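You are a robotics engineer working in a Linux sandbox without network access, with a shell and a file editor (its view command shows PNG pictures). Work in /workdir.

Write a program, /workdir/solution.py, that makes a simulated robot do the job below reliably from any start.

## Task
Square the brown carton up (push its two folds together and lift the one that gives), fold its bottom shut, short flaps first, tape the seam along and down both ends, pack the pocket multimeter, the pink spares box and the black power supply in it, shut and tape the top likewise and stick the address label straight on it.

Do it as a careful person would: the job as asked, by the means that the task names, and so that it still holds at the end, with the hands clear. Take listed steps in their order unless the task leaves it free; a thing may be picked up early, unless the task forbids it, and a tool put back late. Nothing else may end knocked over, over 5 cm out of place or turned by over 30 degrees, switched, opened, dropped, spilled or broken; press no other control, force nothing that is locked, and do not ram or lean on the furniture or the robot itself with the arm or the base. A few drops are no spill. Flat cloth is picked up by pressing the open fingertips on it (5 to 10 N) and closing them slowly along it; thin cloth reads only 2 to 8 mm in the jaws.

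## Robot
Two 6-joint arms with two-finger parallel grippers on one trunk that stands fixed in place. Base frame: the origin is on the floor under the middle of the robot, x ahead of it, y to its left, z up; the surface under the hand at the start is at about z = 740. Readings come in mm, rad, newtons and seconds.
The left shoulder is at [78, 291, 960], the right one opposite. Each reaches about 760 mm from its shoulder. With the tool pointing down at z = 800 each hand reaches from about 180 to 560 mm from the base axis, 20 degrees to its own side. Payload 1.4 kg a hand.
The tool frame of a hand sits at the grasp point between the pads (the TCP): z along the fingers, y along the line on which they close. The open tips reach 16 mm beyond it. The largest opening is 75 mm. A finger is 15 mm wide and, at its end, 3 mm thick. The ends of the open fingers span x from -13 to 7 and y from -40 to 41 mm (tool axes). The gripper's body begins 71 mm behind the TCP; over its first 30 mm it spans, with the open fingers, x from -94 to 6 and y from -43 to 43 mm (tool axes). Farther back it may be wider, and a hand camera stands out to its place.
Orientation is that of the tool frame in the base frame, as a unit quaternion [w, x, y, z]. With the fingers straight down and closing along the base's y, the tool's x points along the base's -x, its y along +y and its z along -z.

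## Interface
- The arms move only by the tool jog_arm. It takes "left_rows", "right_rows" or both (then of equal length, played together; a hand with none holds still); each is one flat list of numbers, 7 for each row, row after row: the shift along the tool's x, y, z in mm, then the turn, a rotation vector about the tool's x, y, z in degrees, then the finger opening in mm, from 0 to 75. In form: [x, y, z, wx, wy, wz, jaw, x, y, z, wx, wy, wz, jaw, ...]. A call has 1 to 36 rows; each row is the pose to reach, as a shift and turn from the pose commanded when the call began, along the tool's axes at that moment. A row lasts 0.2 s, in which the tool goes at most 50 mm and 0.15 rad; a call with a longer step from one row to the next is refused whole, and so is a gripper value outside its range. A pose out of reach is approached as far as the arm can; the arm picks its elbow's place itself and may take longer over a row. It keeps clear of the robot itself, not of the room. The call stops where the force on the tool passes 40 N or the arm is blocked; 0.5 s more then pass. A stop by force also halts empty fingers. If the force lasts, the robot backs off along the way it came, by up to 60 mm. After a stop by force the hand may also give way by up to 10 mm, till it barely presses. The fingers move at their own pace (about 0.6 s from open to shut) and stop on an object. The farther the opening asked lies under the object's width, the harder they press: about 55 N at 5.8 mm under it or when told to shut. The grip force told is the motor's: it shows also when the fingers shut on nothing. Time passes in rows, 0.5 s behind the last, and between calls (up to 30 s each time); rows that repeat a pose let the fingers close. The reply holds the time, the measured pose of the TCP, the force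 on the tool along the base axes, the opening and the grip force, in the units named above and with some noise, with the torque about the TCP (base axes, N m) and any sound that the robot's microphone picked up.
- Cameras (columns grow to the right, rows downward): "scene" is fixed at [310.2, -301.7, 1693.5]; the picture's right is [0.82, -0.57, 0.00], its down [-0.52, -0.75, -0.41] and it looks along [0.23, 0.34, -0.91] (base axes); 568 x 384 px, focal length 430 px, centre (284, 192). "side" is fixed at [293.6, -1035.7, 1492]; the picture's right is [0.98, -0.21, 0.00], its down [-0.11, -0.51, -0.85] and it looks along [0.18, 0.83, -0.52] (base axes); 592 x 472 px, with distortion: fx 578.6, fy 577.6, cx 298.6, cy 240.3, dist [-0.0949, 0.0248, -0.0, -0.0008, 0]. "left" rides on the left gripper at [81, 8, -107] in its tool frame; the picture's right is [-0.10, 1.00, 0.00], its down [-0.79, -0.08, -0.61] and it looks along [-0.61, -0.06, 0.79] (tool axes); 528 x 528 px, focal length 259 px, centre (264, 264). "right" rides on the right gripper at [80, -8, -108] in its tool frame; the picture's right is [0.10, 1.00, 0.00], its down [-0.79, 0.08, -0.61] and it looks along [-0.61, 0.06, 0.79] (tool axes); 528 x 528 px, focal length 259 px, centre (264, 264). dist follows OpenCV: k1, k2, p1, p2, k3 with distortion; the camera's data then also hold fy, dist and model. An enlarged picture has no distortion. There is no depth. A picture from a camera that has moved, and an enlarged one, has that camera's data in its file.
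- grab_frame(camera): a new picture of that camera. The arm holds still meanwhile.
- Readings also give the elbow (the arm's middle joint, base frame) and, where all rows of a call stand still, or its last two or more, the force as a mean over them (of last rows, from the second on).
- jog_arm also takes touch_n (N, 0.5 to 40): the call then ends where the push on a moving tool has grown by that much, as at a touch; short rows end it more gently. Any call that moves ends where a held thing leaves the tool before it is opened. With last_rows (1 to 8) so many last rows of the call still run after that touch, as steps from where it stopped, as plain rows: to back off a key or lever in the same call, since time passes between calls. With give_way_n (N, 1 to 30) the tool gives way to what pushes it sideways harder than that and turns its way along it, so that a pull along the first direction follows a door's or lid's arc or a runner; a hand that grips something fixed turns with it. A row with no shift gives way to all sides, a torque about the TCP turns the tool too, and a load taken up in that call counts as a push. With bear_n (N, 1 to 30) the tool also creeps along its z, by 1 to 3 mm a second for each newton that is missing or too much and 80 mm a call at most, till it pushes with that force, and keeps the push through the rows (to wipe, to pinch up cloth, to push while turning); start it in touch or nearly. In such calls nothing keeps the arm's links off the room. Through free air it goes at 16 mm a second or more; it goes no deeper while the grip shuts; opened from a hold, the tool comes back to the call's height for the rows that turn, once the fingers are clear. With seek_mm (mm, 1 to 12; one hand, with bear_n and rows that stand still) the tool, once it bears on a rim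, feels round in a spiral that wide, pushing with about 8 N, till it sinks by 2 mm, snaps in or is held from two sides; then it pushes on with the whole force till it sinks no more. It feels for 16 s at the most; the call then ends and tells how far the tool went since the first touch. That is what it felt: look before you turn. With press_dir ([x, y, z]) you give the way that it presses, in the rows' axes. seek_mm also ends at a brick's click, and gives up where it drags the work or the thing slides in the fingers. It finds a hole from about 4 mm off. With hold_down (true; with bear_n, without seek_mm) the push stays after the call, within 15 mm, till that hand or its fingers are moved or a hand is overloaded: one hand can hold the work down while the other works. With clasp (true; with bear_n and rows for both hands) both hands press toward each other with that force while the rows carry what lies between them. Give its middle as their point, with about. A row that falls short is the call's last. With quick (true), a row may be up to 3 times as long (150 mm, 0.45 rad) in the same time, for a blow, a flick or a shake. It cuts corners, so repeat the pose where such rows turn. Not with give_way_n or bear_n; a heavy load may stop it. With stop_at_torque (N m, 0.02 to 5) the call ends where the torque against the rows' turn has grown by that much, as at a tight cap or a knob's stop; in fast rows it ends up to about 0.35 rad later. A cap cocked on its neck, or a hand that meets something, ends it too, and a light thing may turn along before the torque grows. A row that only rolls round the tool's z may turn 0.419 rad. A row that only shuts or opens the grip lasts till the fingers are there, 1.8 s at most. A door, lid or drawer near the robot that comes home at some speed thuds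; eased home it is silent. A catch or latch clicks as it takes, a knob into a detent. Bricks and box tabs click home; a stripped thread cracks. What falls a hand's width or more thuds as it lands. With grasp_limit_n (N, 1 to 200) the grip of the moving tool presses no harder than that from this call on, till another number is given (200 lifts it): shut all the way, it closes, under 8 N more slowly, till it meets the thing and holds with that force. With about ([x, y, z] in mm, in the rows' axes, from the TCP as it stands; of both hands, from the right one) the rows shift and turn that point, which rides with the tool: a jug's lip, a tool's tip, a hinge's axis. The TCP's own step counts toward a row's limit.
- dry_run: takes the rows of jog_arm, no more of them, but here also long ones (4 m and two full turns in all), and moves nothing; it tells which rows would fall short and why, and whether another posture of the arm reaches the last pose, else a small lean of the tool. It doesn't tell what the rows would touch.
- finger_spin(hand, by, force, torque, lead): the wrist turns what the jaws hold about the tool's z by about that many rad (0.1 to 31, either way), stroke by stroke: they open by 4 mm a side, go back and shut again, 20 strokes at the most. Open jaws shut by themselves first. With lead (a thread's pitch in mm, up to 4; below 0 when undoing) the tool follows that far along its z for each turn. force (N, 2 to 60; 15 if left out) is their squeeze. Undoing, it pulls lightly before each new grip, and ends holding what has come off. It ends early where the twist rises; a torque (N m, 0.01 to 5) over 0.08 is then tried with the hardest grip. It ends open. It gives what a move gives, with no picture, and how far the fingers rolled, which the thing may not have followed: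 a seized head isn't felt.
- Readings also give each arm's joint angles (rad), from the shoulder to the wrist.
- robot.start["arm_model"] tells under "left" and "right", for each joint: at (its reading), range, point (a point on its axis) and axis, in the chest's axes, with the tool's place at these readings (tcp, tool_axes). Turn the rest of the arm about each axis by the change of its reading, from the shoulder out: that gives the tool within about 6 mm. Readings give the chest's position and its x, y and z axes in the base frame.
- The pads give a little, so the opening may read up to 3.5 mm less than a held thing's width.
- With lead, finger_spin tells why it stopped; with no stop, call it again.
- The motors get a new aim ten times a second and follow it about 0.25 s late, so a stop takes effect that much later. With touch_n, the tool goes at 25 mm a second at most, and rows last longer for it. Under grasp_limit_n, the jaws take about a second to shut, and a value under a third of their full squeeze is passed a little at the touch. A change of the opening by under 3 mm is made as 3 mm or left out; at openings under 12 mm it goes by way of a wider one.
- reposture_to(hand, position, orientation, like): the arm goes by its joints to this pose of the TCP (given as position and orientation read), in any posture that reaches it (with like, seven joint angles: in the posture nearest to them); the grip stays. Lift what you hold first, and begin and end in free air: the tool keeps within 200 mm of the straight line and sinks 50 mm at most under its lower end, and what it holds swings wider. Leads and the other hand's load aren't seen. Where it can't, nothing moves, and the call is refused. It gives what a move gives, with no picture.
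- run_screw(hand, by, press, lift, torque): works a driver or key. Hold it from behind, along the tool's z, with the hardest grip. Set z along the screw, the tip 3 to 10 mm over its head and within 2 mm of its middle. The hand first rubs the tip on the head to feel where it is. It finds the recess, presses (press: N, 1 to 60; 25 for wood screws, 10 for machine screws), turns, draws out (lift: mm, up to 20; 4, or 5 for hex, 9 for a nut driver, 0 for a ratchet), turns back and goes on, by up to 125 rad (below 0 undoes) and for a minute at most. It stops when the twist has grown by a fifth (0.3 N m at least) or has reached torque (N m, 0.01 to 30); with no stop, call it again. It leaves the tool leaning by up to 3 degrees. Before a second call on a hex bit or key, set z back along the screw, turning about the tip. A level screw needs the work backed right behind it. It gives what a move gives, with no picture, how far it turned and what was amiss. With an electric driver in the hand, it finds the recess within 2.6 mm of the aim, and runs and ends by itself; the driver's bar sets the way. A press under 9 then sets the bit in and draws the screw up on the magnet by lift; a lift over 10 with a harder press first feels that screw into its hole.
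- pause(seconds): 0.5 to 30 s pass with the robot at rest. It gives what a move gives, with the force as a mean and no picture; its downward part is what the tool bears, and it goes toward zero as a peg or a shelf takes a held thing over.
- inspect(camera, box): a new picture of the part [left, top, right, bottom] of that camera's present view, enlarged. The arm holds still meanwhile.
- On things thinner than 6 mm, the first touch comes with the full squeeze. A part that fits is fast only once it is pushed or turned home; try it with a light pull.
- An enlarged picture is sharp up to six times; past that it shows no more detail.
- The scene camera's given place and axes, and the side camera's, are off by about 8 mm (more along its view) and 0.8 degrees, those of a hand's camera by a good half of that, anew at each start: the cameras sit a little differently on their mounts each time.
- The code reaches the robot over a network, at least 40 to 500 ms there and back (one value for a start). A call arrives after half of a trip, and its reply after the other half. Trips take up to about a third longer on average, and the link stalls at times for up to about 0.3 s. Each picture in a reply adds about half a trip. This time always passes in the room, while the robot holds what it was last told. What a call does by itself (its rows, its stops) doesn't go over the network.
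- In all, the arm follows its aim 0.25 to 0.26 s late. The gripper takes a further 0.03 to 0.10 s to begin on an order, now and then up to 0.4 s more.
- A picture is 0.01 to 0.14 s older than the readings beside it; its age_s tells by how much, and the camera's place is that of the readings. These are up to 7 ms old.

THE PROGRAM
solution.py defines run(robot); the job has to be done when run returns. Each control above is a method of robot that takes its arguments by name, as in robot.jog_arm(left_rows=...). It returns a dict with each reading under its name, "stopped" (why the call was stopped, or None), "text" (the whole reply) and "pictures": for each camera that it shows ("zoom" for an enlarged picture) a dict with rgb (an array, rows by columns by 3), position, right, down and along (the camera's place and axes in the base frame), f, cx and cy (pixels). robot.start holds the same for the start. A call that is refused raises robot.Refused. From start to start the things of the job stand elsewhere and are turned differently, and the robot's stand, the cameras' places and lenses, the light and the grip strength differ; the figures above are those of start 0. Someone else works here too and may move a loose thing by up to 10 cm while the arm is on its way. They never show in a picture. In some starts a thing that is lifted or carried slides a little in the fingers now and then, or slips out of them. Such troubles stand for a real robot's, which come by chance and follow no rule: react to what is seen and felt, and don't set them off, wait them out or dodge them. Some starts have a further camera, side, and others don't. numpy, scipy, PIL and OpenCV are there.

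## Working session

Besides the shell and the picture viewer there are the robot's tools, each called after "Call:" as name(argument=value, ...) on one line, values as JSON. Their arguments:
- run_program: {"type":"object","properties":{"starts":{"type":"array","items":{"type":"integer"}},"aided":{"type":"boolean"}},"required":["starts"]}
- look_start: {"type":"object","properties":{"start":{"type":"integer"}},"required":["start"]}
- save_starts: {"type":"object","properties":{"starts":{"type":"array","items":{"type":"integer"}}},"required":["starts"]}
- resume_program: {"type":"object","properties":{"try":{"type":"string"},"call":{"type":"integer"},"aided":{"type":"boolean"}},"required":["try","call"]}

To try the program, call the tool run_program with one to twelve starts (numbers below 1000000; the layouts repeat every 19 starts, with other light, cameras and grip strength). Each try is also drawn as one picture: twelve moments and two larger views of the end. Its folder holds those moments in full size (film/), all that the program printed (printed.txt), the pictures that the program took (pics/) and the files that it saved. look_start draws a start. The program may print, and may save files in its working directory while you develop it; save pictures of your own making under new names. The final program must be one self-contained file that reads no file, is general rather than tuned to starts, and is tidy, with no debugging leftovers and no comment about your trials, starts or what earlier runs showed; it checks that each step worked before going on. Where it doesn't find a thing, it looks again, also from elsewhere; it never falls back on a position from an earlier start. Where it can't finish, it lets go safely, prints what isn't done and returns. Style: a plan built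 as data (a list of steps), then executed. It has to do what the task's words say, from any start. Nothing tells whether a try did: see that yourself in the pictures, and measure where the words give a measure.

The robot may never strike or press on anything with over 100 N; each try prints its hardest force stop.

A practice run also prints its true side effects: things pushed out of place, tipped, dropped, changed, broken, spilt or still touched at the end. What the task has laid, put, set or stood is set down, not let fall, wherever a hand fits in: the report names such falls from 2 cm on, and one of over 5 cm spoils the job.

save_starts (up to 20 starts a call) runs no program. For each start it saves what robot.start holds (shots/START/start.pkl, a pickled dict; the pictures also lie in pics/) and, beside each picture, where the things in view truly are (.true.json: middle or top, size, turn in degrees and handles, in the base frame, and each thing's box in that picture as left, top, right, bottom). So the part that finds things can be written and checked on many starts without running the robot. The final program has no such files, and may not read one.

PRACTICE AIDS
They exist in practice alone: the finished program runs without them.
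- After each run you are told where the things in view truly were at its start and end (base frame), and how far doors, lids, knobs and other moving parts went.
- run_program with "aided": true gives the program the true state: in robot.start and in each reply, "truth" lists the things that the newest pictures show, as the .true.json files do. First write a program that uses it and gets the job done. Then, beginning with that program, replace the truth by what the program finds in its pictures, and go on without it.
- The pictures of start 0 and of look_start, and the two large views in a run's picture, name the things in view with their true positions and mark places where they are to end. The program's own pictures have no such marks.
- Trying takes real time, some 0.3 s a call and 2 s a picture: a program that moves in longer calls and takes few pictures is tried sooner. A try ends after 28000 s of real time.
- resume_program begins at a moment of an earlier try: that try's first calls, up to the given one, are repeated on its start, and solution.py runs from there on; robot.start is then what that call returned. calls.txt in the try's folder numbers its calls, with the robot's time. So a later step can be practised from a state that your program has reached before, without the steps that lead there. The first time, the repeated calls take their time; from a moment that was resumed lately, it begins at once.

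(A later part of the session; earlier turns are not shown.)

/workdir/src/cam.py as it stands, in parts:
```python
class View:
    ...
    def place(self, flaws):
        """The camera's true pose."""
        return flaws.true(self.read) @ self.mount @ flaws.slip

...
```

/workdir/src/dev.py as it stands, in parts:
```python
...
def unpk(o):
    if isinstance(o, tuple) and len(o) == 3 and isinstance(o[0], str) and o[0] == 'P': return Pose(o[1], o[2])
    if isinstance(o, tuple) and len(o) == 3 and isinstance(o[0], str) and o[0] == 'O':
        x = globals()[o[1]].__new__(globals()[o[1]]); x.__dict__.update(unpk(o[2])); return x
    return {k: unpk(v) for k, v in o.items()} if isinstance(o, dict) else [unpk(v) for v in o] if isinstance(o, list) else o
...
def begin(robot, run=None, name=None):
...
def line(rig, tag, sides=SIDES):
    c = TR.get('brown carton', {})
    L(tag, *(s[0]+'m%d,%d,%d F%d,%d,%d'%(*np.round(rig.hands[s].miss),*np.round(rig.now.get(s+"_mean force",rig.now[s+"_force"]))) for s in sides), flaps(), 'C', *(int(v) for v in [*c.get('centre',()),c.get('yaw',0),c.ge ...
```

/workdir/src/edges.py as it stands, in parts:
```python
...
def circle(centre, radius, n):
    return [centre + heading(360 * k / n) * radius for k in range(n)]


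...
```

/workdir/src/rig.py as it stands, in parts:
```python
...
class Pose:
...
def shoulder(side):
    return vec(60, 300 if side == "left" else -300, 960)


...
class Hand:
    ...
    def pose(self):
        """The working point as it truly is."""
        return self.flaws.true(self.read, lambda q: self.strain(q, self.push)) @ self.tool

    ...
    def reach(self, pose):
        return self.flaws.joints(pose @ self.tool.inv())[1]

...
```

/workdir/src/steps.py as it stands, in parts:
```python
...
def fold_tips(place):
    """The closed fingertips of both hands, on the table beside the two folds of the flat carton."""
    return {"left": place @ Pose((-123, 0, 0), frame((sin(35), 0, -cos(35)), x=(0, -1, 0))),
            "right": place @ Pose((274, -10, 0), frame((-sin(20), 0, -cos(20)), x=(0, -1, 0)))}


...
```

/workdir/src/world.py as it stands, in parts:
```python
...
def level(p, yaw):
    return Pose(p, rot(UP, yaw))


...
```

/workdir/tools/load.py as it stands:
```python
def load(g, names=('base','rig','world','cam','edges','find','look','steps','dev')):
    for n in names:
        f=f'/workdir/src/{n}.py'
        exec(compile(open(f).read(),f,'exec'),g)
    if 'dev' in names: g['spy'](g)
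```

```bash
cd /workdir && cat src/dev.py tools/fake.py tools/load.py tools/lab.py tools/show.sh tools/mont.py
```

```text
# development helpers (never part of the final program)
import json, pickle, os, time, sys
from PIL import Image
np.set_printoptions(precision=1, suppress=True, linewidth=200)
_log = open('log.txt', 'a')
def L(*a):
    print(*a, file=_log); _log.flush()
_n = [0]
def savepic(pic, name, rig=None, truth=None):
    Image.fromarray(pic['rgb']).save(name + '.png')
    d = {k: v for k, v in pic.items() if k != 'rgb'}
    if rig is not None:
        d['now'] = {k: v for k, v in rig.now.items() if k not in ('pictures', 'truth', 'text')}
    d['truth'] = truth
    pickle.dump(d, open(name + '.pkl', 'wb'))
def proj(pic, P):
    d = np.asarray(P, float) - pic['position']
    z = d @ np.asarray(pic['along'])
    return np.stack([pic['cx'] + pic['f'] * (d @ np.asarray(pic['right'])) / z, pic['cy'] + pic['f'] * (d @ np.asarray(pic['down'])) / z], -1)
FIX = {}; TR = {}
def fixed_cam(rig, cam):
    if cam not in FIX:
        FIX[cam] = rig.robot.start.get('pictures', {}).get(cam) or rig.robot.grab_frame(camera=cam)['pictures'][cam]
    return FIX[cam]
def snap(rig, name, cam='side', at=None, size=250):
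    if at is None:
        r = rig.robot.grab_frame(camera=cam); pic = r['pictures'][cam]
    else:
        base = fixed_cam(rig, cam) if cam in ('side', 'scene') else rig.robot.grab_frame(camera=cam)['pictures'][cam]
        u = proj(base, at); H, W = base['rgb'].shape[:2]
        s = base['f'] * size / np.linalg.norm(np.asarray(at) - base['position'])
        sy = s * H / W
        u = [min(max(u[0], s), W - s), min(max(u[1], sy), H - sy)]
        box = [max(0, u[0] - s), max(0, u[1] - sy), min(W, u[0] + s), min(H, u[1] + sy)]
        r = rig.robot.inspect(camera=cam, box=[int(round(b)) for b in box]); pic = r['pictures']['zoom']
    _n[0] += 1
    savepic(pic, f's{_n[0]:03d}_{name}_{cam}', rig, list(TR.values()))
    return pic
CALLS = []
class Counted:
    def __init__(self, robot, n=0):
        self._r, self.n = robot, n
        self.start, self.Refused = robot.start, robot.Refused
    def __getattr__(self, name):
        f = getattr(self._r, name)
        def call(**k):
            self.n += 1
            r = f(**k)
            for x in (r.get('truth') or []): TR[x['name']] = x
            if r.get('stopped') or 'out of reach' in r.get('text', ''): L('   !! call', self.n, r.get('stopped'), [l for l in r['text'].splitlines() if 'reach' in l][:1])
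            if r.get('sound'): L('   sound', self.n, r['sound'])
            return r
        return call
def pk(o):
    return ('P', o.p, o.R) if isinstance(o, Pose) else {k: pk(v) for k, v in o.items()} if isinstance(o, dict) else [pk(v) for v in o] if isinstance(o, list) else ('O', type(o).__name__, pk({k: v for k, v in o.__dict__.items() if k not in ('rig', 'robot')})) if type(o).__name__ in globals() and hasattr(o, '__dict__') and not isinstance(o, np.ndarray) else o
def unpk(o):
    if isinstance(o, tuple) and len(o) == 3 and isinstance(o[0], str) and o[0] == 'P': return Pose(o[1], o[2])
    if isinstance(o, tuple) and len(o) == 3 and isinstance(o[0], str) and o[0] == 'O':
        x = globals()[o[1]].__new__(globals()[o[1]]); x.__dict__.update(unpk(o[2])); return x
    return {k: unpk(v) for k, v in o.items()} if isinstance(o, dict) else [unpk(v) for v in o] if isinstance(o, list) else o
JOB=[None]; FAKE=os.getcwd().startswith('/tmp/fake')
def mark(job, name):
    rig=job.rig; state={k:v for k,v in job.__dict__.items() if k not in('rig','left','right')}
    pickle.dump(dict(n=rig.robot.n, hands=pk(rig.hands), world=pk(rig.world), now={k: v for k, v in rig.now.items() if k != 'pictures'}, tr=TR, fix=FIX, frame=pk(FRAME), state=pk(state)), open(f'mark_{name}.pkl', 'wb'))
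    L(f'MARK {name} call {rig.robot.n} t={rig.now["clock"]:.0f}')
def begin(robot, run=None, name=None):
    if run is None:
        rig = Rig(Counted(robot)); TR.update({x['name']: x for x in robot.start.get('truth') or []})
        for c in ('side', 'scene'):
            if c in robot.start['pictures']: FIX[c] = robot.start['pictures'][c]
        JOB[0]=Job(rig); return JOB[0]
    import glob
    m = pickle.load(open(glob.glob(f'/workdir/runs/{run}*/mark_{name}.pkl')[0], 'rb'))
    rig = Rig.__new__(Rig); rig.robot = Counted(robot, m['n']); rig.now = m['now']
    rig.hands = unpk(m['hands']); rig.left, rig.right = rig.hands['left'], rig.hands['right']
    for h in rig.hands.values(): h.rig = rig
    rig.world = unpk(m['world']); TR.update(m['tr']); FIX.update(m['fix']); FRAME[:]=unpk(m['frame'])
    JOB[0]=job=Job(rig); job.__dict__.update(unpk(m['state'])); return job
FRAME=[]
def note(*a):
    rig=JOB[0].rig
    if not FAKE: line(rig,' '.join(str(np.round(x,1)) if not isinstance(x,str) else x for x in a)+' '+' '.join(x[7:] for x in rig.now['text'].splitlines() if x.startswith('heard')))
def true_place(name):
    key,off,k={FLAT:('brown carton',(0,0,0),0),GUN:('blue tape gun',(35,11,0),0),LEAFLET:('carton leaflet',(0,-93,0),0),LABEL:(LABEL,(0,0,0),0)}.get(name,(name,(0,0,0),90))
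    if key in TR: return level((*TR[key]['centre'][:2],TABLE),TR[key]['yaw']+k)@Pose(off)
def off(p,t,period=360):
    if t is None or not FRAME: return ''
    t=FRAME[0]@t; return f'err {(t.inv()@p.p)[:2]} {wrap(bearing(p.R[:,0])-bearing(t.R[:,0]),period):.1f}'
def spy(g):
    snap0,loc0,lc0,survey0=Job.snapshot,locate,locate_carton,survey
    def snapshot(self,side):
        v=snap0(self,side); _n[0]+=1; v.n=_n[0]; f=f'p{_n[0]:03d}_{side}'; Image.fromarray(v.rgb).save(f+'.png')
        pickle.dump(dict(view=pk({k:x for k,x in v.__dict__.items() if k not in('rgb','shade','edges','free')}),free=np.packbits(v.free),truth=dict(TR),box=pk(self.box),world=pk(self.rig.world),frame=pk(FRAME)),open(f+'.pkl','wb')); return v
    def loc(views,outline,*a):
        t=time.time(); s=loc0(views,outline,*a); n=next(k for k,o in LOOKS.items() if o is outline)
        if len(views)<5 or not s.sure: L(f'   see {n.split()[-1]} p{views[0].n} e{s.edges:.2f} c{s.colours:.2f} d{s.doubt:.1f} {"" if s.sure else "UNSURE"} moved',vec(*a[0].gap(s.found)),off(s.found,true_place(n),180 if n in ITEMS else 360))
        return s
    def lc(views,box,*a):
        t=time.time(); s=lc0(views,box,*a); b=s.found; w=[TR.get(f'brown carton {k} wall') for k in SIDES]
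        tp=level((*(np.add(w[0]['centre'],w[1]['centre'])/2)[:2],TABLE),TR['brown carton']['yaw']) if all(w) else None
        L(f'   see box p{views[0].n} e{s.edges:.2f} d{s.doubt:.1f} {"" if s.sure else "UNSURE"} moved',vec(*box.pose.gap(b.pose)),off(b.place,tp,180),f'skew {b.skew:.0f}/{90-w[0]["now"] if w[0] else 0:.0f}',np.round(list(b.folded.values())).astype(int),flaps(),f'{time.time()-t:.0f}s')
        return s
    def sv(job):
        survey0(job); N=[n for n in job.places if true_place(n)]
        if N:
            A,B=(np.array([f(n).p[:2] for n in N]) for f in(true_place,job.places.get)); a,b=A-A.mean(0),B-B.mean(0); R=rot(UP,math.degrees(math.atan2(np.sum(a[:,0]*b[:,1]-a[:,1]*b[:,0]),np.sum(a*b))))
            FRAME[:]=[Pose(vec(*B.mean(0),0)-R@vec(*A.mean(0),0),R)]; L('survey edge',job.edge,'worst',max(norm((FRAME[0]@true_place(n)).p-job.places[n].p) for n in N).round(1))
    if not FAKE: Job.snapshot=snapshot; g['locate']=loc; g['locate_carton']=lc; g['survey']=sv
def play(job,steps):
    for name,f,*a in steps:
        try: globals()[f](job,*a)
        except Trouble as e:
            L('TROUBLE',name,e)
            if not FAKE: snap(job.rig,'trouble','scene'); mark(job,'trouble')
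            return
        if not FAKE: mark(job,name)
        else: L(name)
def flaps():
    return ' '.join(f"{''.join(w[0] if w not in ('bottom','back') else ('B' if w=='bottom' else 'k') for w in n.split()[2:4])}={x['now']:.0f}" for n,x in sorted(TR.items()) if 'now' in x and abs(x['now'])>0.6 and 'back wall' not in n and 'right wall' not in n)
def line(rig, tag, sides=SIDES):
    c = TR.get('brown carton', {})
    L(tag, *(s[0]+'m%d,%d,%d F%d,%d,%d'%(*np.round(rig.hands[s].miss),*np.round(rig.now.get(s+"_mean force",rig.now[s+"_force"]))) for s in sides), flaps(), 'C', *(int(v) for v in [*c.get('centre',()),c.get('yaw',0),c.get('tilt',0)]))
# dry run of solution.py on an ideal robot with ideal eyes: catches slips, unreachable rows and near misses
import sys,os,runpy,pickle,shutil,json,glob,time,traceback
import numpy as np
D=f'/tmp/fake{os.getpid()}'; os.makedirs(D); os.chdir(D)
g=runpy.run_path('/workdir/solution.py'); G=g['run'].__globals__; Pose=G['Pose']
EDGES=[300,154,310,180,150,194,150,300,290,150,230,156,335,320,296,345,220,290,196]
class Fake:
    class Refused(Exception): pass
    def __init__(s,n):
        s.start=pickle.load(open(f'/workdir/shots/{n}/start.pkl','rb')); s.now=dict(s.start); s.worst={}; s.t=0
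    def out(s): return {**s.now,'stopped':None,'text':'','truth':[],'pictures':{**s.start['pictures'],'zoom':s.start['pictures']['scene']}}
    def jog_arm(s,**k):
        job=G['JOB'][0]; rig=job.rig; s.now={**rig.now}; f=sys._getframe(); where=[]
        while f:
            if f.f_code.co_filename.endswith('steps.py'): where.append(f'{f.f_code.co_name}:{f.f_lineno}')
            f=f.f_back
        B={}
        for side in ('left','right'):
            if side+'_rows' in k:
                h=rig.hands[side]; R=np.reshape(k[side+'_rows'],(-1,7)); P=[h.aim@Pose(r[:3],G['from_rotvec'](np.radians(r[3:6]))) for r in R]
                room=[G['joints_for'](side,p.p,p.R) for p in P]; i=int(np.argmin([r[1] for r in room]))
                if room[i][1]<0.05: s.bad(where,side[0]+' reach',round(room[i][1],2),np.degrees(room[i][0]).round().astype(int))
                B[side]=[G['arm_balls'](side,h.flaws.true(p),r[6],h.carried) for p,r in zip(P,R)]
                for n,b in rig.world.items():
                    if n not in('carton',G['FLAT'],'table',*getattr(job,'touch',())):
                        c=min(G['clearance'](x,b) for x in B[side][::2]+B[side][-1:])
                        if c<3 and not (n in G['ITEMS'] or n in(G['GUN'],G['LABEL'])) or c<3 and b[0].distance(h.goal.p)>(130 if n==G['GUN'] else 45): s.bad(where,side[0]+' hits '+n,round(c))
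                p=h.goal@h.tool.inv(); q=h.flaws.joints(p)[0]; p=G['pose_for'](side,q-G['PLAY']*(G['own_weight'](side,q)-h.strain(q,h.push)))
                s.now[side+'_position']=p.p.tolist(); s.now[side+'_orientation']=G['to_quat'](p.R); s.now[side+'_grip_width']=R[-1,6]
        n=len(R); s.t+=n*.2+.8
        c=min(G['apart'](*[B[x][i] if x in B else rig.hands[x].balls() for x in('left','right')]) for i in range(0,n,2))
        if c<3: s.bad(where,'arms',round(c))
        return s.out()
    def bad(s,where,what,v,*more):
        k=(where[0] if where else '',what)
        if k not in s.worst or v<s.worst[k][0]: s.worst[k]=(v,*more)
    def __getattr__(s,name):
        def f(**k): s.now={**G['JOB'][0].rig.now}; s.t+=k.get('seconds',0); return s.out()
        return f
def seen(self,name,*sides,afresh=False,**k):
    for side in sides if afresh else (): self.step_back(side,self.rig.world[name][0].pose.p,300)
    return 0
def seen_carton(self,*sides,afresh=False,**k):
    for side in sides if afresh else (): self.step_back(side,self.box.place.p+(0,0,110),370)
    return 0
G['Job'].see,G['Job'].see_carton=seen,seen_carton
ALL=pickle.load(open('/workdir/tools/layouts.pkl','rb'))
for n in ([int(a) for a in sys.argv[1:]] or range(19)):
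    def survey(job):
        for k,p in G['unpk'](ALL[n]).items(): job.know(G['FLAT'] if k=='carton' else k,p)
        job.edge,job.gun_home=EDGES[n],job.places[G['GUN']]; G['park'](job,'left','right')
    G['survey']=survey; G['begin']=(lambda b:lambda robot,*a:b(robot))(G['begin']); F=Fake(n); t=time.time(); msg=[]; G['L']=lambda *a:msg.append(a); G['START']=0
    if 'FAKE_HOOK' in G: G['FAKE_HOOK'](G)
    try: g['run'](F)
    except Exception: traceback.print_exc(limit=-4)
    w=G['JOB'][0].work
    print(n,f'{F.t:.0f}s cpu{time.time()-t:.0f}',w and w.p[:2],*[m for m in msg if m[0] in('TROUBLE','SAY')],*[f'\n     {k[0]} {k[1]} {" ".join(map(str,v))}' for k,v in F.worst.items()])
shutil.rmtree(D)
def load(g, names=('base','rig','world','cam','edges','find','look','steps','dev')):
    for n in names:
        f=f'/workdir/src/{n}.py'
        exec(compile(open(f).read(),f,'exec'),g)
    if 'dev' in names: g['spy'](g)
import sys,os,glob,time; os.chdir('/tmp/w'); sys.path.insert(0,'/workdir/tools')
from load import load; load(globals(),('base','rig','world','cam','edges','find','dev'))
def lv(f):
    d=pickle.load(open(f[:-4]+'.pkl','rb')); d['rgb']=np.array(Image.open(f).convert('RGB')); s='left' if 'left' in os.path.basename(f) else 'right'; n=d['now']
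    rd=lambda s:Pose(n[s+'_position'],from_quat(n[s+'_orientation']))
    v=View(d,s,rd(s),d.get('balls',np.vstack([arm_balls(k,rd(k),75) for k in SIDES]))); v.truth={x['name']:x for x in d['truth']}
    if 'pose' in d: v.pose=Pose(*d['pose'])
    return v
def survey_views(d):
    V=[lv(f) for f in sorted(glob.glob(d+'/p[0-9]*_c_*.png'))]
    if not os.path.exists(d+'/cal2.pkl'): pickle.dump(pk(list(calibrate(V))),open(d+'/cal2.pkl','wb'))
    cal,X=unpk(pickle.load(open(d+'/cal2.pkl','rb')))
    for v in V: v.pose=v.place(cal[v.side])
    return V,X
def tile(ims,cols,scale=1,out='/workdir/v/a.png'):
    w=max(i.shape[1] for i in ims);h=max(i.shape[0] for i in ims); rows=(len(ims)+cols-1)//cols
    W=np.zeros((h*rows,w*cols,3),np.uint8)
    for j,i in enumerate(ims): W[(j//cols)*h:(j//cols)*h+i.shape[0],(j%cols)*w:(j%cols)*w+i.shape[1]]=i
    Image.fromarray(W).resize((int(W.shape[1]*scale),int(W.shape[0]*scale)),Image.LANCZOS).save(out)
def dots(v,P,k=1,im=None,col=(0,255,0)):
    if im is None: im=cv2.resize(v.rgb,None,fx=k,fy=k,interpolation=cv2.INTER_CUBIC).copy()
    for u in (v.project(P)+.5)*k-.5:
        if np.abs(u).max()<3000: cv2.circle(im,tuple(np.round(u*16).astype(int).tolist()),12,col,-1,cv2.LINE_AA,4)
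    return im
def true_views(d):
    V=[lv(f) for f in sorted(glob.glob(d+'/p[0-9]*_c_*.png'))]; T={}
    for v,p in zip(V,pickle.load(open(d+'/truecams.pkl','rb'))): v.pose=Pose(*p); T.update(v.truth)
    return V,T
EDGES=[300,154,310,180,150,194,150,300,290,150,230,156,335,320,296,345,220,290,196]
def layout(n):
    T={x['name']:x for c in('scene','side','left','right') for x in json.load(open(f'/workdir/shots/{n}/pics/000_{c}.true.json'))['things']}
    at=lambda n,k=0:level((*T[n]['centre'][:2],740),T[n]['yaw']+k) if n in T else None
    P={n:at(n,90) for n in ITEMS}; P[LABEL]=at(LABEL) or (at('label feeder') and at('label feeder')@Pose((0,-26,0)))
    P[GUN]=at('blue tape gun') and at('blue tape gun')@Pose((35,11,0)); P[LEAFLET]=at('carton leaflet') and at('carton leaflet')@Pose((0,-93,0))
    ci=T['brown carton inside']; P['carton']=level((*ci['top'][:2],740),ci['yaw'])@Pose((0,42,0))
    return P
#!/bin/bash
# show.sh [cols] [scale] [glob]: print the last run's log and tile its pictures
cd /workdir; d=$(ls -d runs/* | tail -1); echo $d; cut -c1-${W:-230} $d/log.txt; grep -A12 Traceback $d/printed.txt | tail -8
ls $d/${3:-p[0-9]*}.png >/dev/null 2>&1 && python3 tools/mont.py v/a.png ${1:-4} ${2:-0.7} $d/${3:-p[0-9]*}.png
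import sys
from PIL import Image
def mont(files,out,cols=2,scale=1.0):
    ims=[Image.open(f).convert('RGB') for f in files]
    w=int(max(i.width for i in ims)*scale);h=int(max(i.height for i in ims)*scale)
    rows=(len(ims)+cols-1)//cols
    W=Image.new('RGB',(w*cols,h*rows))
    for j,i in enumerate(ims):
        W.paste(i.resize((int(i.width*scale),int(i.height*scale)),Image.LANCZOS),((j%cols)*w,(j//cols)*h))
    W.save(out)
if __name__=='__main__':
    mont(sys.argv[4:],sys.argv[1],int(sys.argv[2]),float(sys.argv[3]))
```

View /workdir/start0/pics/000_side.png

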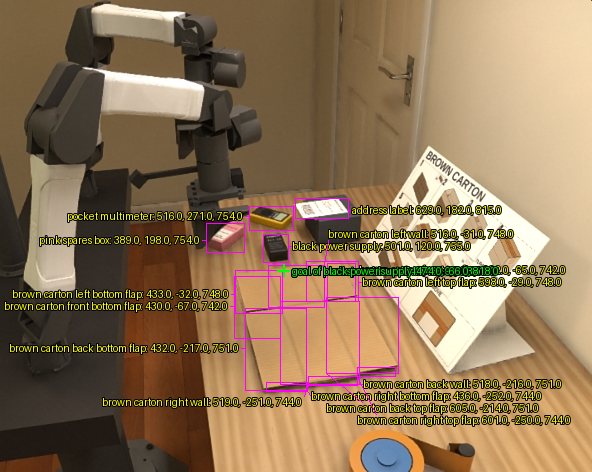

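```bash
cd /workdir && cat > /tmp/w/lay.py <<'E'
import sys; sys.path.insert(0,'/workdir/tools')
from load import load; import os; os.chdir('/tmp/w'); load(globals())
A=pickle.load(open('/workdir/tools/layouts.pkl','rb'))
EDGES=[300,154,310,180,150,194,150,300,290,150,230,156,335,320,296,345,220,290,196]
W=np.full((4*330,5*330,3),255,np.uint8)
for n in range(19):
    P=unpk(A[n]); ox,oy=(n%5)*330,(n//5)*330
    px=lambda p:(int(ox+130-p[1]*0.25),int(oy+300-p[0]*0.3*0.25/0.3*1.0))
    cv2.line(W,px((EDGES[n],480)),px((EDGES[n],-760)),(150,150,150),1)
    for s in SIDES: cv2.circle(W,px(shoulder(s)),4,(0,0,0),-1)
    for k,p in P.items():
        k=FLAT if k=='carton' else k
        col={FLAT:(160,110,50),GUN:(0,0,255),LABEL:(0,160,0),LEAFLET:(120,120,120),'pocket multimeter':(220,200,0),'pink spares box':(255,100,180),'black power supply':(0,0,0)}[k]
        for b in BODIES[k]:
            b=b.at(p); c=[b.pose@(b.half*vec(x,y,-1)) for x,y in((1,1),(1,-1),(-1,-1),(-1,1))]
            cv2.polylines(W,[np.array([px(q) for q in c])],True,col,1,cv2.LINE_AA)
    cv2.putText(W,str(n),(ox+5,oy+60),0,0.7,(255,0,0),2)
Image.fromarray(W).save('/workdir/v/a.png')
E
python3 /tmp/w/lay.py
```

```text
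(no output)
```

View /workdir/v/a.png

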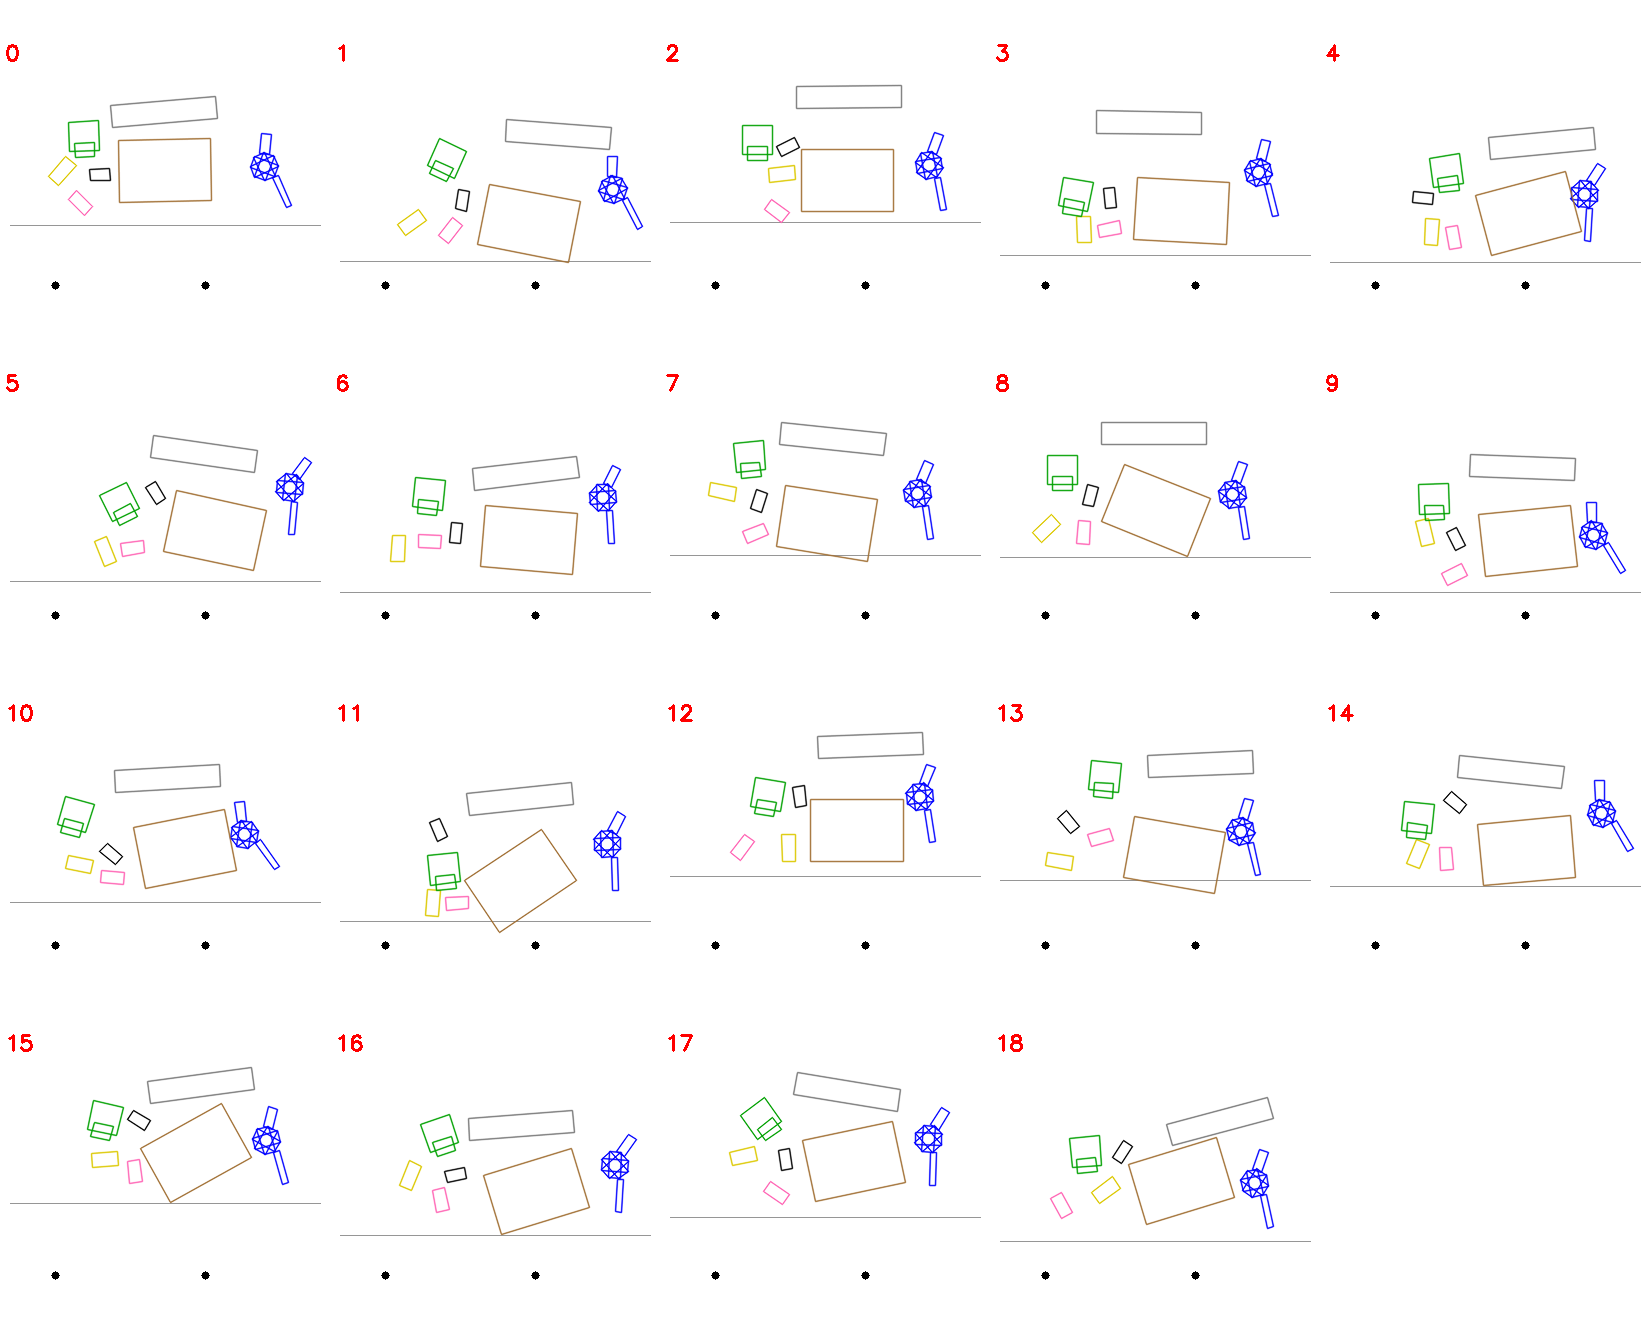

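```bash
cd /workdir && cat > /tmp/w/r1.py <<'E'
import sys; sys.path.insert(0,'/workdir/tools')
from load import load; import os; os.chdir('/tmp/w'); load(globals())
class R: start=pickle.load(open('/workdir/shots/0/start.pkl','rb')); Refused=None
job=begin(R())
def poses(place,pl,pr):
    t=fold_tips(place); u=place.R[:,0]
    l=t['left']@Pose((0,0,0),rot((0,1,0),pl)); r=t['right']@Pose((0,0,0),rot((0,1,0),pr))
    Ls=[l,l+UP*90,l+(u*(1-cos(52))+UP*sin(52))*LONG]
    Rs=[r,r+UP*90,r+(u*(cos(45)-1)+UP*sin(45))*WIDE-u*15,r+(-u+UP)*WIDE-u*15]
    return min(job.left.reach(p) for p in Ls),min(job.right.reach(p) for p in Rs)
for yaw in (-100,-90,-80,-70,-60):
  print('yaw',yaw,'   cols y=-80..-280; left pitch0 | left best pitch | right pitch 0 | right best')
  for x in (300,340,380,420,460):
    A=np.array([[poses(level((x,y,TABLE),yaw),p,p) for p in (0,-10,-20,-30,10,20)] for y in range(-80,-290,-25)])
    f=lambda a:' '.join('%d'%min(9,v*20) if v>0 else '-' for v in a)
    print(x,f(A[:,0,0]),'|',f(A[:,:,0].max(1)),'|',f(A[:,0,1]),'|',f(A[:,:,1].max(1)))
E
python3 /tmp/w/r1.py
```

```text
yaw -100    cols y=-80..-280; left pitch0 | left best pitch | right pitch 0 | right best
300 9 9 9 9 9 9 9 4 - | 9 9 9 9 9 9 9 9 9 | 9 9 9 9 9 9 9 8 7 | 9 9 9 9 9 9 9 9 9
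340 9 9 9 9 9 7 2 - - | 9 9 9 9 9 9 9 9 9 | 9 9 9 9 9 9 8 7 6 | 9 9 9 9 9 9 9 9 9
380 9 9 9 7 3 - - - - | 9 9 9 9 9 9 9 9 9 | 9 9 9 9 9 9 8 6 5 | 9 9 9 9 9 9 9 9 9
420 7 4 1 - - - - - - | 9 9 9 9 9 9 9 9 6 | 9 9 9 9 9 8 6 5 3 | 9 9 9 9 9 9 9 9 9
460 - - - - - - - - - | 9 9 9 9 9 9 9 3 - | 9 9 9 8 7 6 4 3 1 | 9 9 9 9 9 9 9 9 9
yaw -90    cols y=-80..-280; left pitch0 | left best pitch | right pitch 0 | right best
300 9 9 9 9 9 9 9 9 7 | 9 9 9 9 9 9 9 9 9 | 9 9 9 9 9 8 7 6 5 | 9 9 9 9 9 9 9 9 9
340 9 9 9 9 9 9 9 5 - | 9 9 9 9 9 9 9 9 9 | 9 9 9 9 8 7 6 5 3 | 9 9 9 9 9 9 9 9 9
380 9 9 9 9 9 7 2 - - | 9 9 9 9 9 9 9 9 9 | 9 9 9 8 7 6 4 3 1 | 9 9 9 9 9 9 9 9 9
420 9 9 9 7 3 - - - - | 9 9 9 9 9 9 9 9 9 | 9 8 7 6 5 4 2 0 - | 9 9 9 9 9 9 9 9 9
460 7 4 0 - - - - - - | 9 9 9 9 9 9 9 7 1 | 7 6 5 4 2 0 - - - | 9 9 9 9 9 9 9 9 9
yaw -80    cols y=-80..-280; left pitch0 | left best pitch | right pitch 0 | right best
300 9 9 9 9 9 9 9 9 9 | 9 9 9 9 9 9 9 9 9 | 9 9 9 8 7 6 5 4 2 | 9 9 9 9 9 9 9 9 9
340 9 9 9 9 9 9 9 9 7 | 9 9 9 9 9 9 9 9 9 | 9 8 7 6 5 4 3 1 - | 9 9 9 9 9 9 9 9 9
380 9 9 9 9 9 9 9 5 - | 9 9 9 9 9 9 9 9 9 | 7 6 5 4 3 2 0 - - | 9 9 9 9 9 9 9 9 9
420 9 9 9 9 9 7 2 - - | 9 9 9 9 9 9 9 9 9 | 5 4 2 1 - - - - - | 9 9 9 9 9 9 9 9 9
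460 9 9 9 6 2 - - - - | 9 9 9 9 9 9 9 9 2 | 0 - - - - - - - - | 9 9 9 9 9 9 9 9 6
yaw -70    cols y=-80..-280; left pitch0 | left best pitch | right pitch 0 | right best
300 9 9 9 9 9 9 9 9 9 | 9 9 9 9 9 9 9 9 9 | 8 7 6 5 4 3 2 1 - | 9 9 9 9 9 9 9 9 8
340 9 9 9 9 9 9 9 9 9 | 9 9 9 9 9 9 9 9 9 | 6 5 4 3 2 0 - - - | 9 9 9 9 9 9 9 9 7
380 9 9 9 9 9 9 9 9 5 | 9 9 9 9 9 9 9 9 9 | 3 2 0 - - - - - - | 9 9 9 9 9 9 9 8 6
420 9 9 9 9 9 9 9 3 - | 9 9 9 9 9 9 9 9 7 | - - - - - - - - - | 9 9 9 9 9 9 8 5 0
460 9 9 9 9 9 5 0 - - | 9 9 9 9 9 9 9 8 1 | - - - - - - - - - | 9 9 9 9 9 5 0 - -
yaw -60    cols y=-80..-280; left pitch0 | left best pitch | right pitch 0 | right best
300 6 8 9 9 9 9 9 8 8 | 9 9 9 9 9 9 9 9 9 | 4 4 3 2 1 0 - - - | 9 9 9 9 9 9 8 7 5
340 9 9 9 9 9 9 9 9 9 | 9 9 9 9 9 9 9 9 9 | 1 0 - - - - - - - | 9 9 9 9 9 9 7 5 3
380 9 9 9 9 9 9 9 9 9 | 9 9 9 9 9 9 9 9 9 | - - - - - - - - - | 9 9 9 9 9 7 4 1 -
420 9 9 9 9 9 9 9 8 2 | 9 9 9 9 9 9 9 9 4 | - - - - - - - - - | 9 9 9 7 4 0 - - -
460 9 9 9 9 9 9 6 0 - | 9 9 9 9 9 9 9 4 - | - - - - - - - - - | 4 2 - - - - - - -
```

```bash
cd /workdir && sed -i '/^for yaw in/,$d' /tmp/w/r1.py && cat >> /tmp/w/r1.py <<'E'
for yaw in (-100,-90,-80,-70):
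  print('yaw',yaw,'   cols y=-80..-280; left -15 | left -25 | right -10 | right -15')
  for x in (300,340,380,420,460):
    A=np.array([[poses(level((x,y,TABLE),yaw),*p) for p in ((-15,-10),(-25,-15))] for y in range(-80,-290,-25)])
    f=lambda a:''.join('%d'%min(9,v*20) if v>0 else '-' for v in a)
    print(x,f(A[:,0,0]),'|',f(A[:,1,0]),'|',f(A[:,0,1]),'|',f(A[:,1,1]))
E
python3 /tmp/w/r1.py
```

```text
yaw -100    cols y=-80..-280; left -15 | left -25 | right -10 | right -15
300 999999999 | 999999999 | 999999999 | 789999999
340 999999996 | 999999999 | 999999999 | 999999999
380 99999994- | 999999998 | 999999999 | 999999999
420 9999971-- | 999999971 | 999999998 | 999999999
460 99962---- | 9999994-- | 999999987 | 999999999
yaw -90    cols y=-80..-280; left -15 | left -25 | right -10 | right -15
300 999999999 | 899999999 | 999999998 | 999999999
340 999999999 | 999999999 | 999999987 | 999999999
380 999999994 | 999999999 | 999999976 | 999999998
420 99999983- | 999999995 | 999999764 | 999999986
460 999994--- | 99999993- | 99998753- | 999999864
yaw -80    cols y=-80..-280; left -15 | left -25 | right -10 | right -15
300 899999999 | 679999999 | 999999875 | 999999987
340 999999999 | 899999999 | 999998754 | 999999976
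380 999999999 | 999999999 | 999986531 | 999999764
420 999999971 | 999999997 | 9987642-- | 99998753-
460 9999995-- | 999999960 | 87542---- | 9997640--
yaw -70    cols y=-80..-280; left -15 | left -25 | right -10 | right -15
300 679999999 | 578999999 | 999987542 | 999998754
340 899999999 | 789999999 | 99876531- | 999987541
380 999999999 | 999999999 | 876532--- | 99976420-
420 999999994 | 999999996 | 5420----- | 87642----
460 99999993- | 999999960 | --------- | 31-------
```

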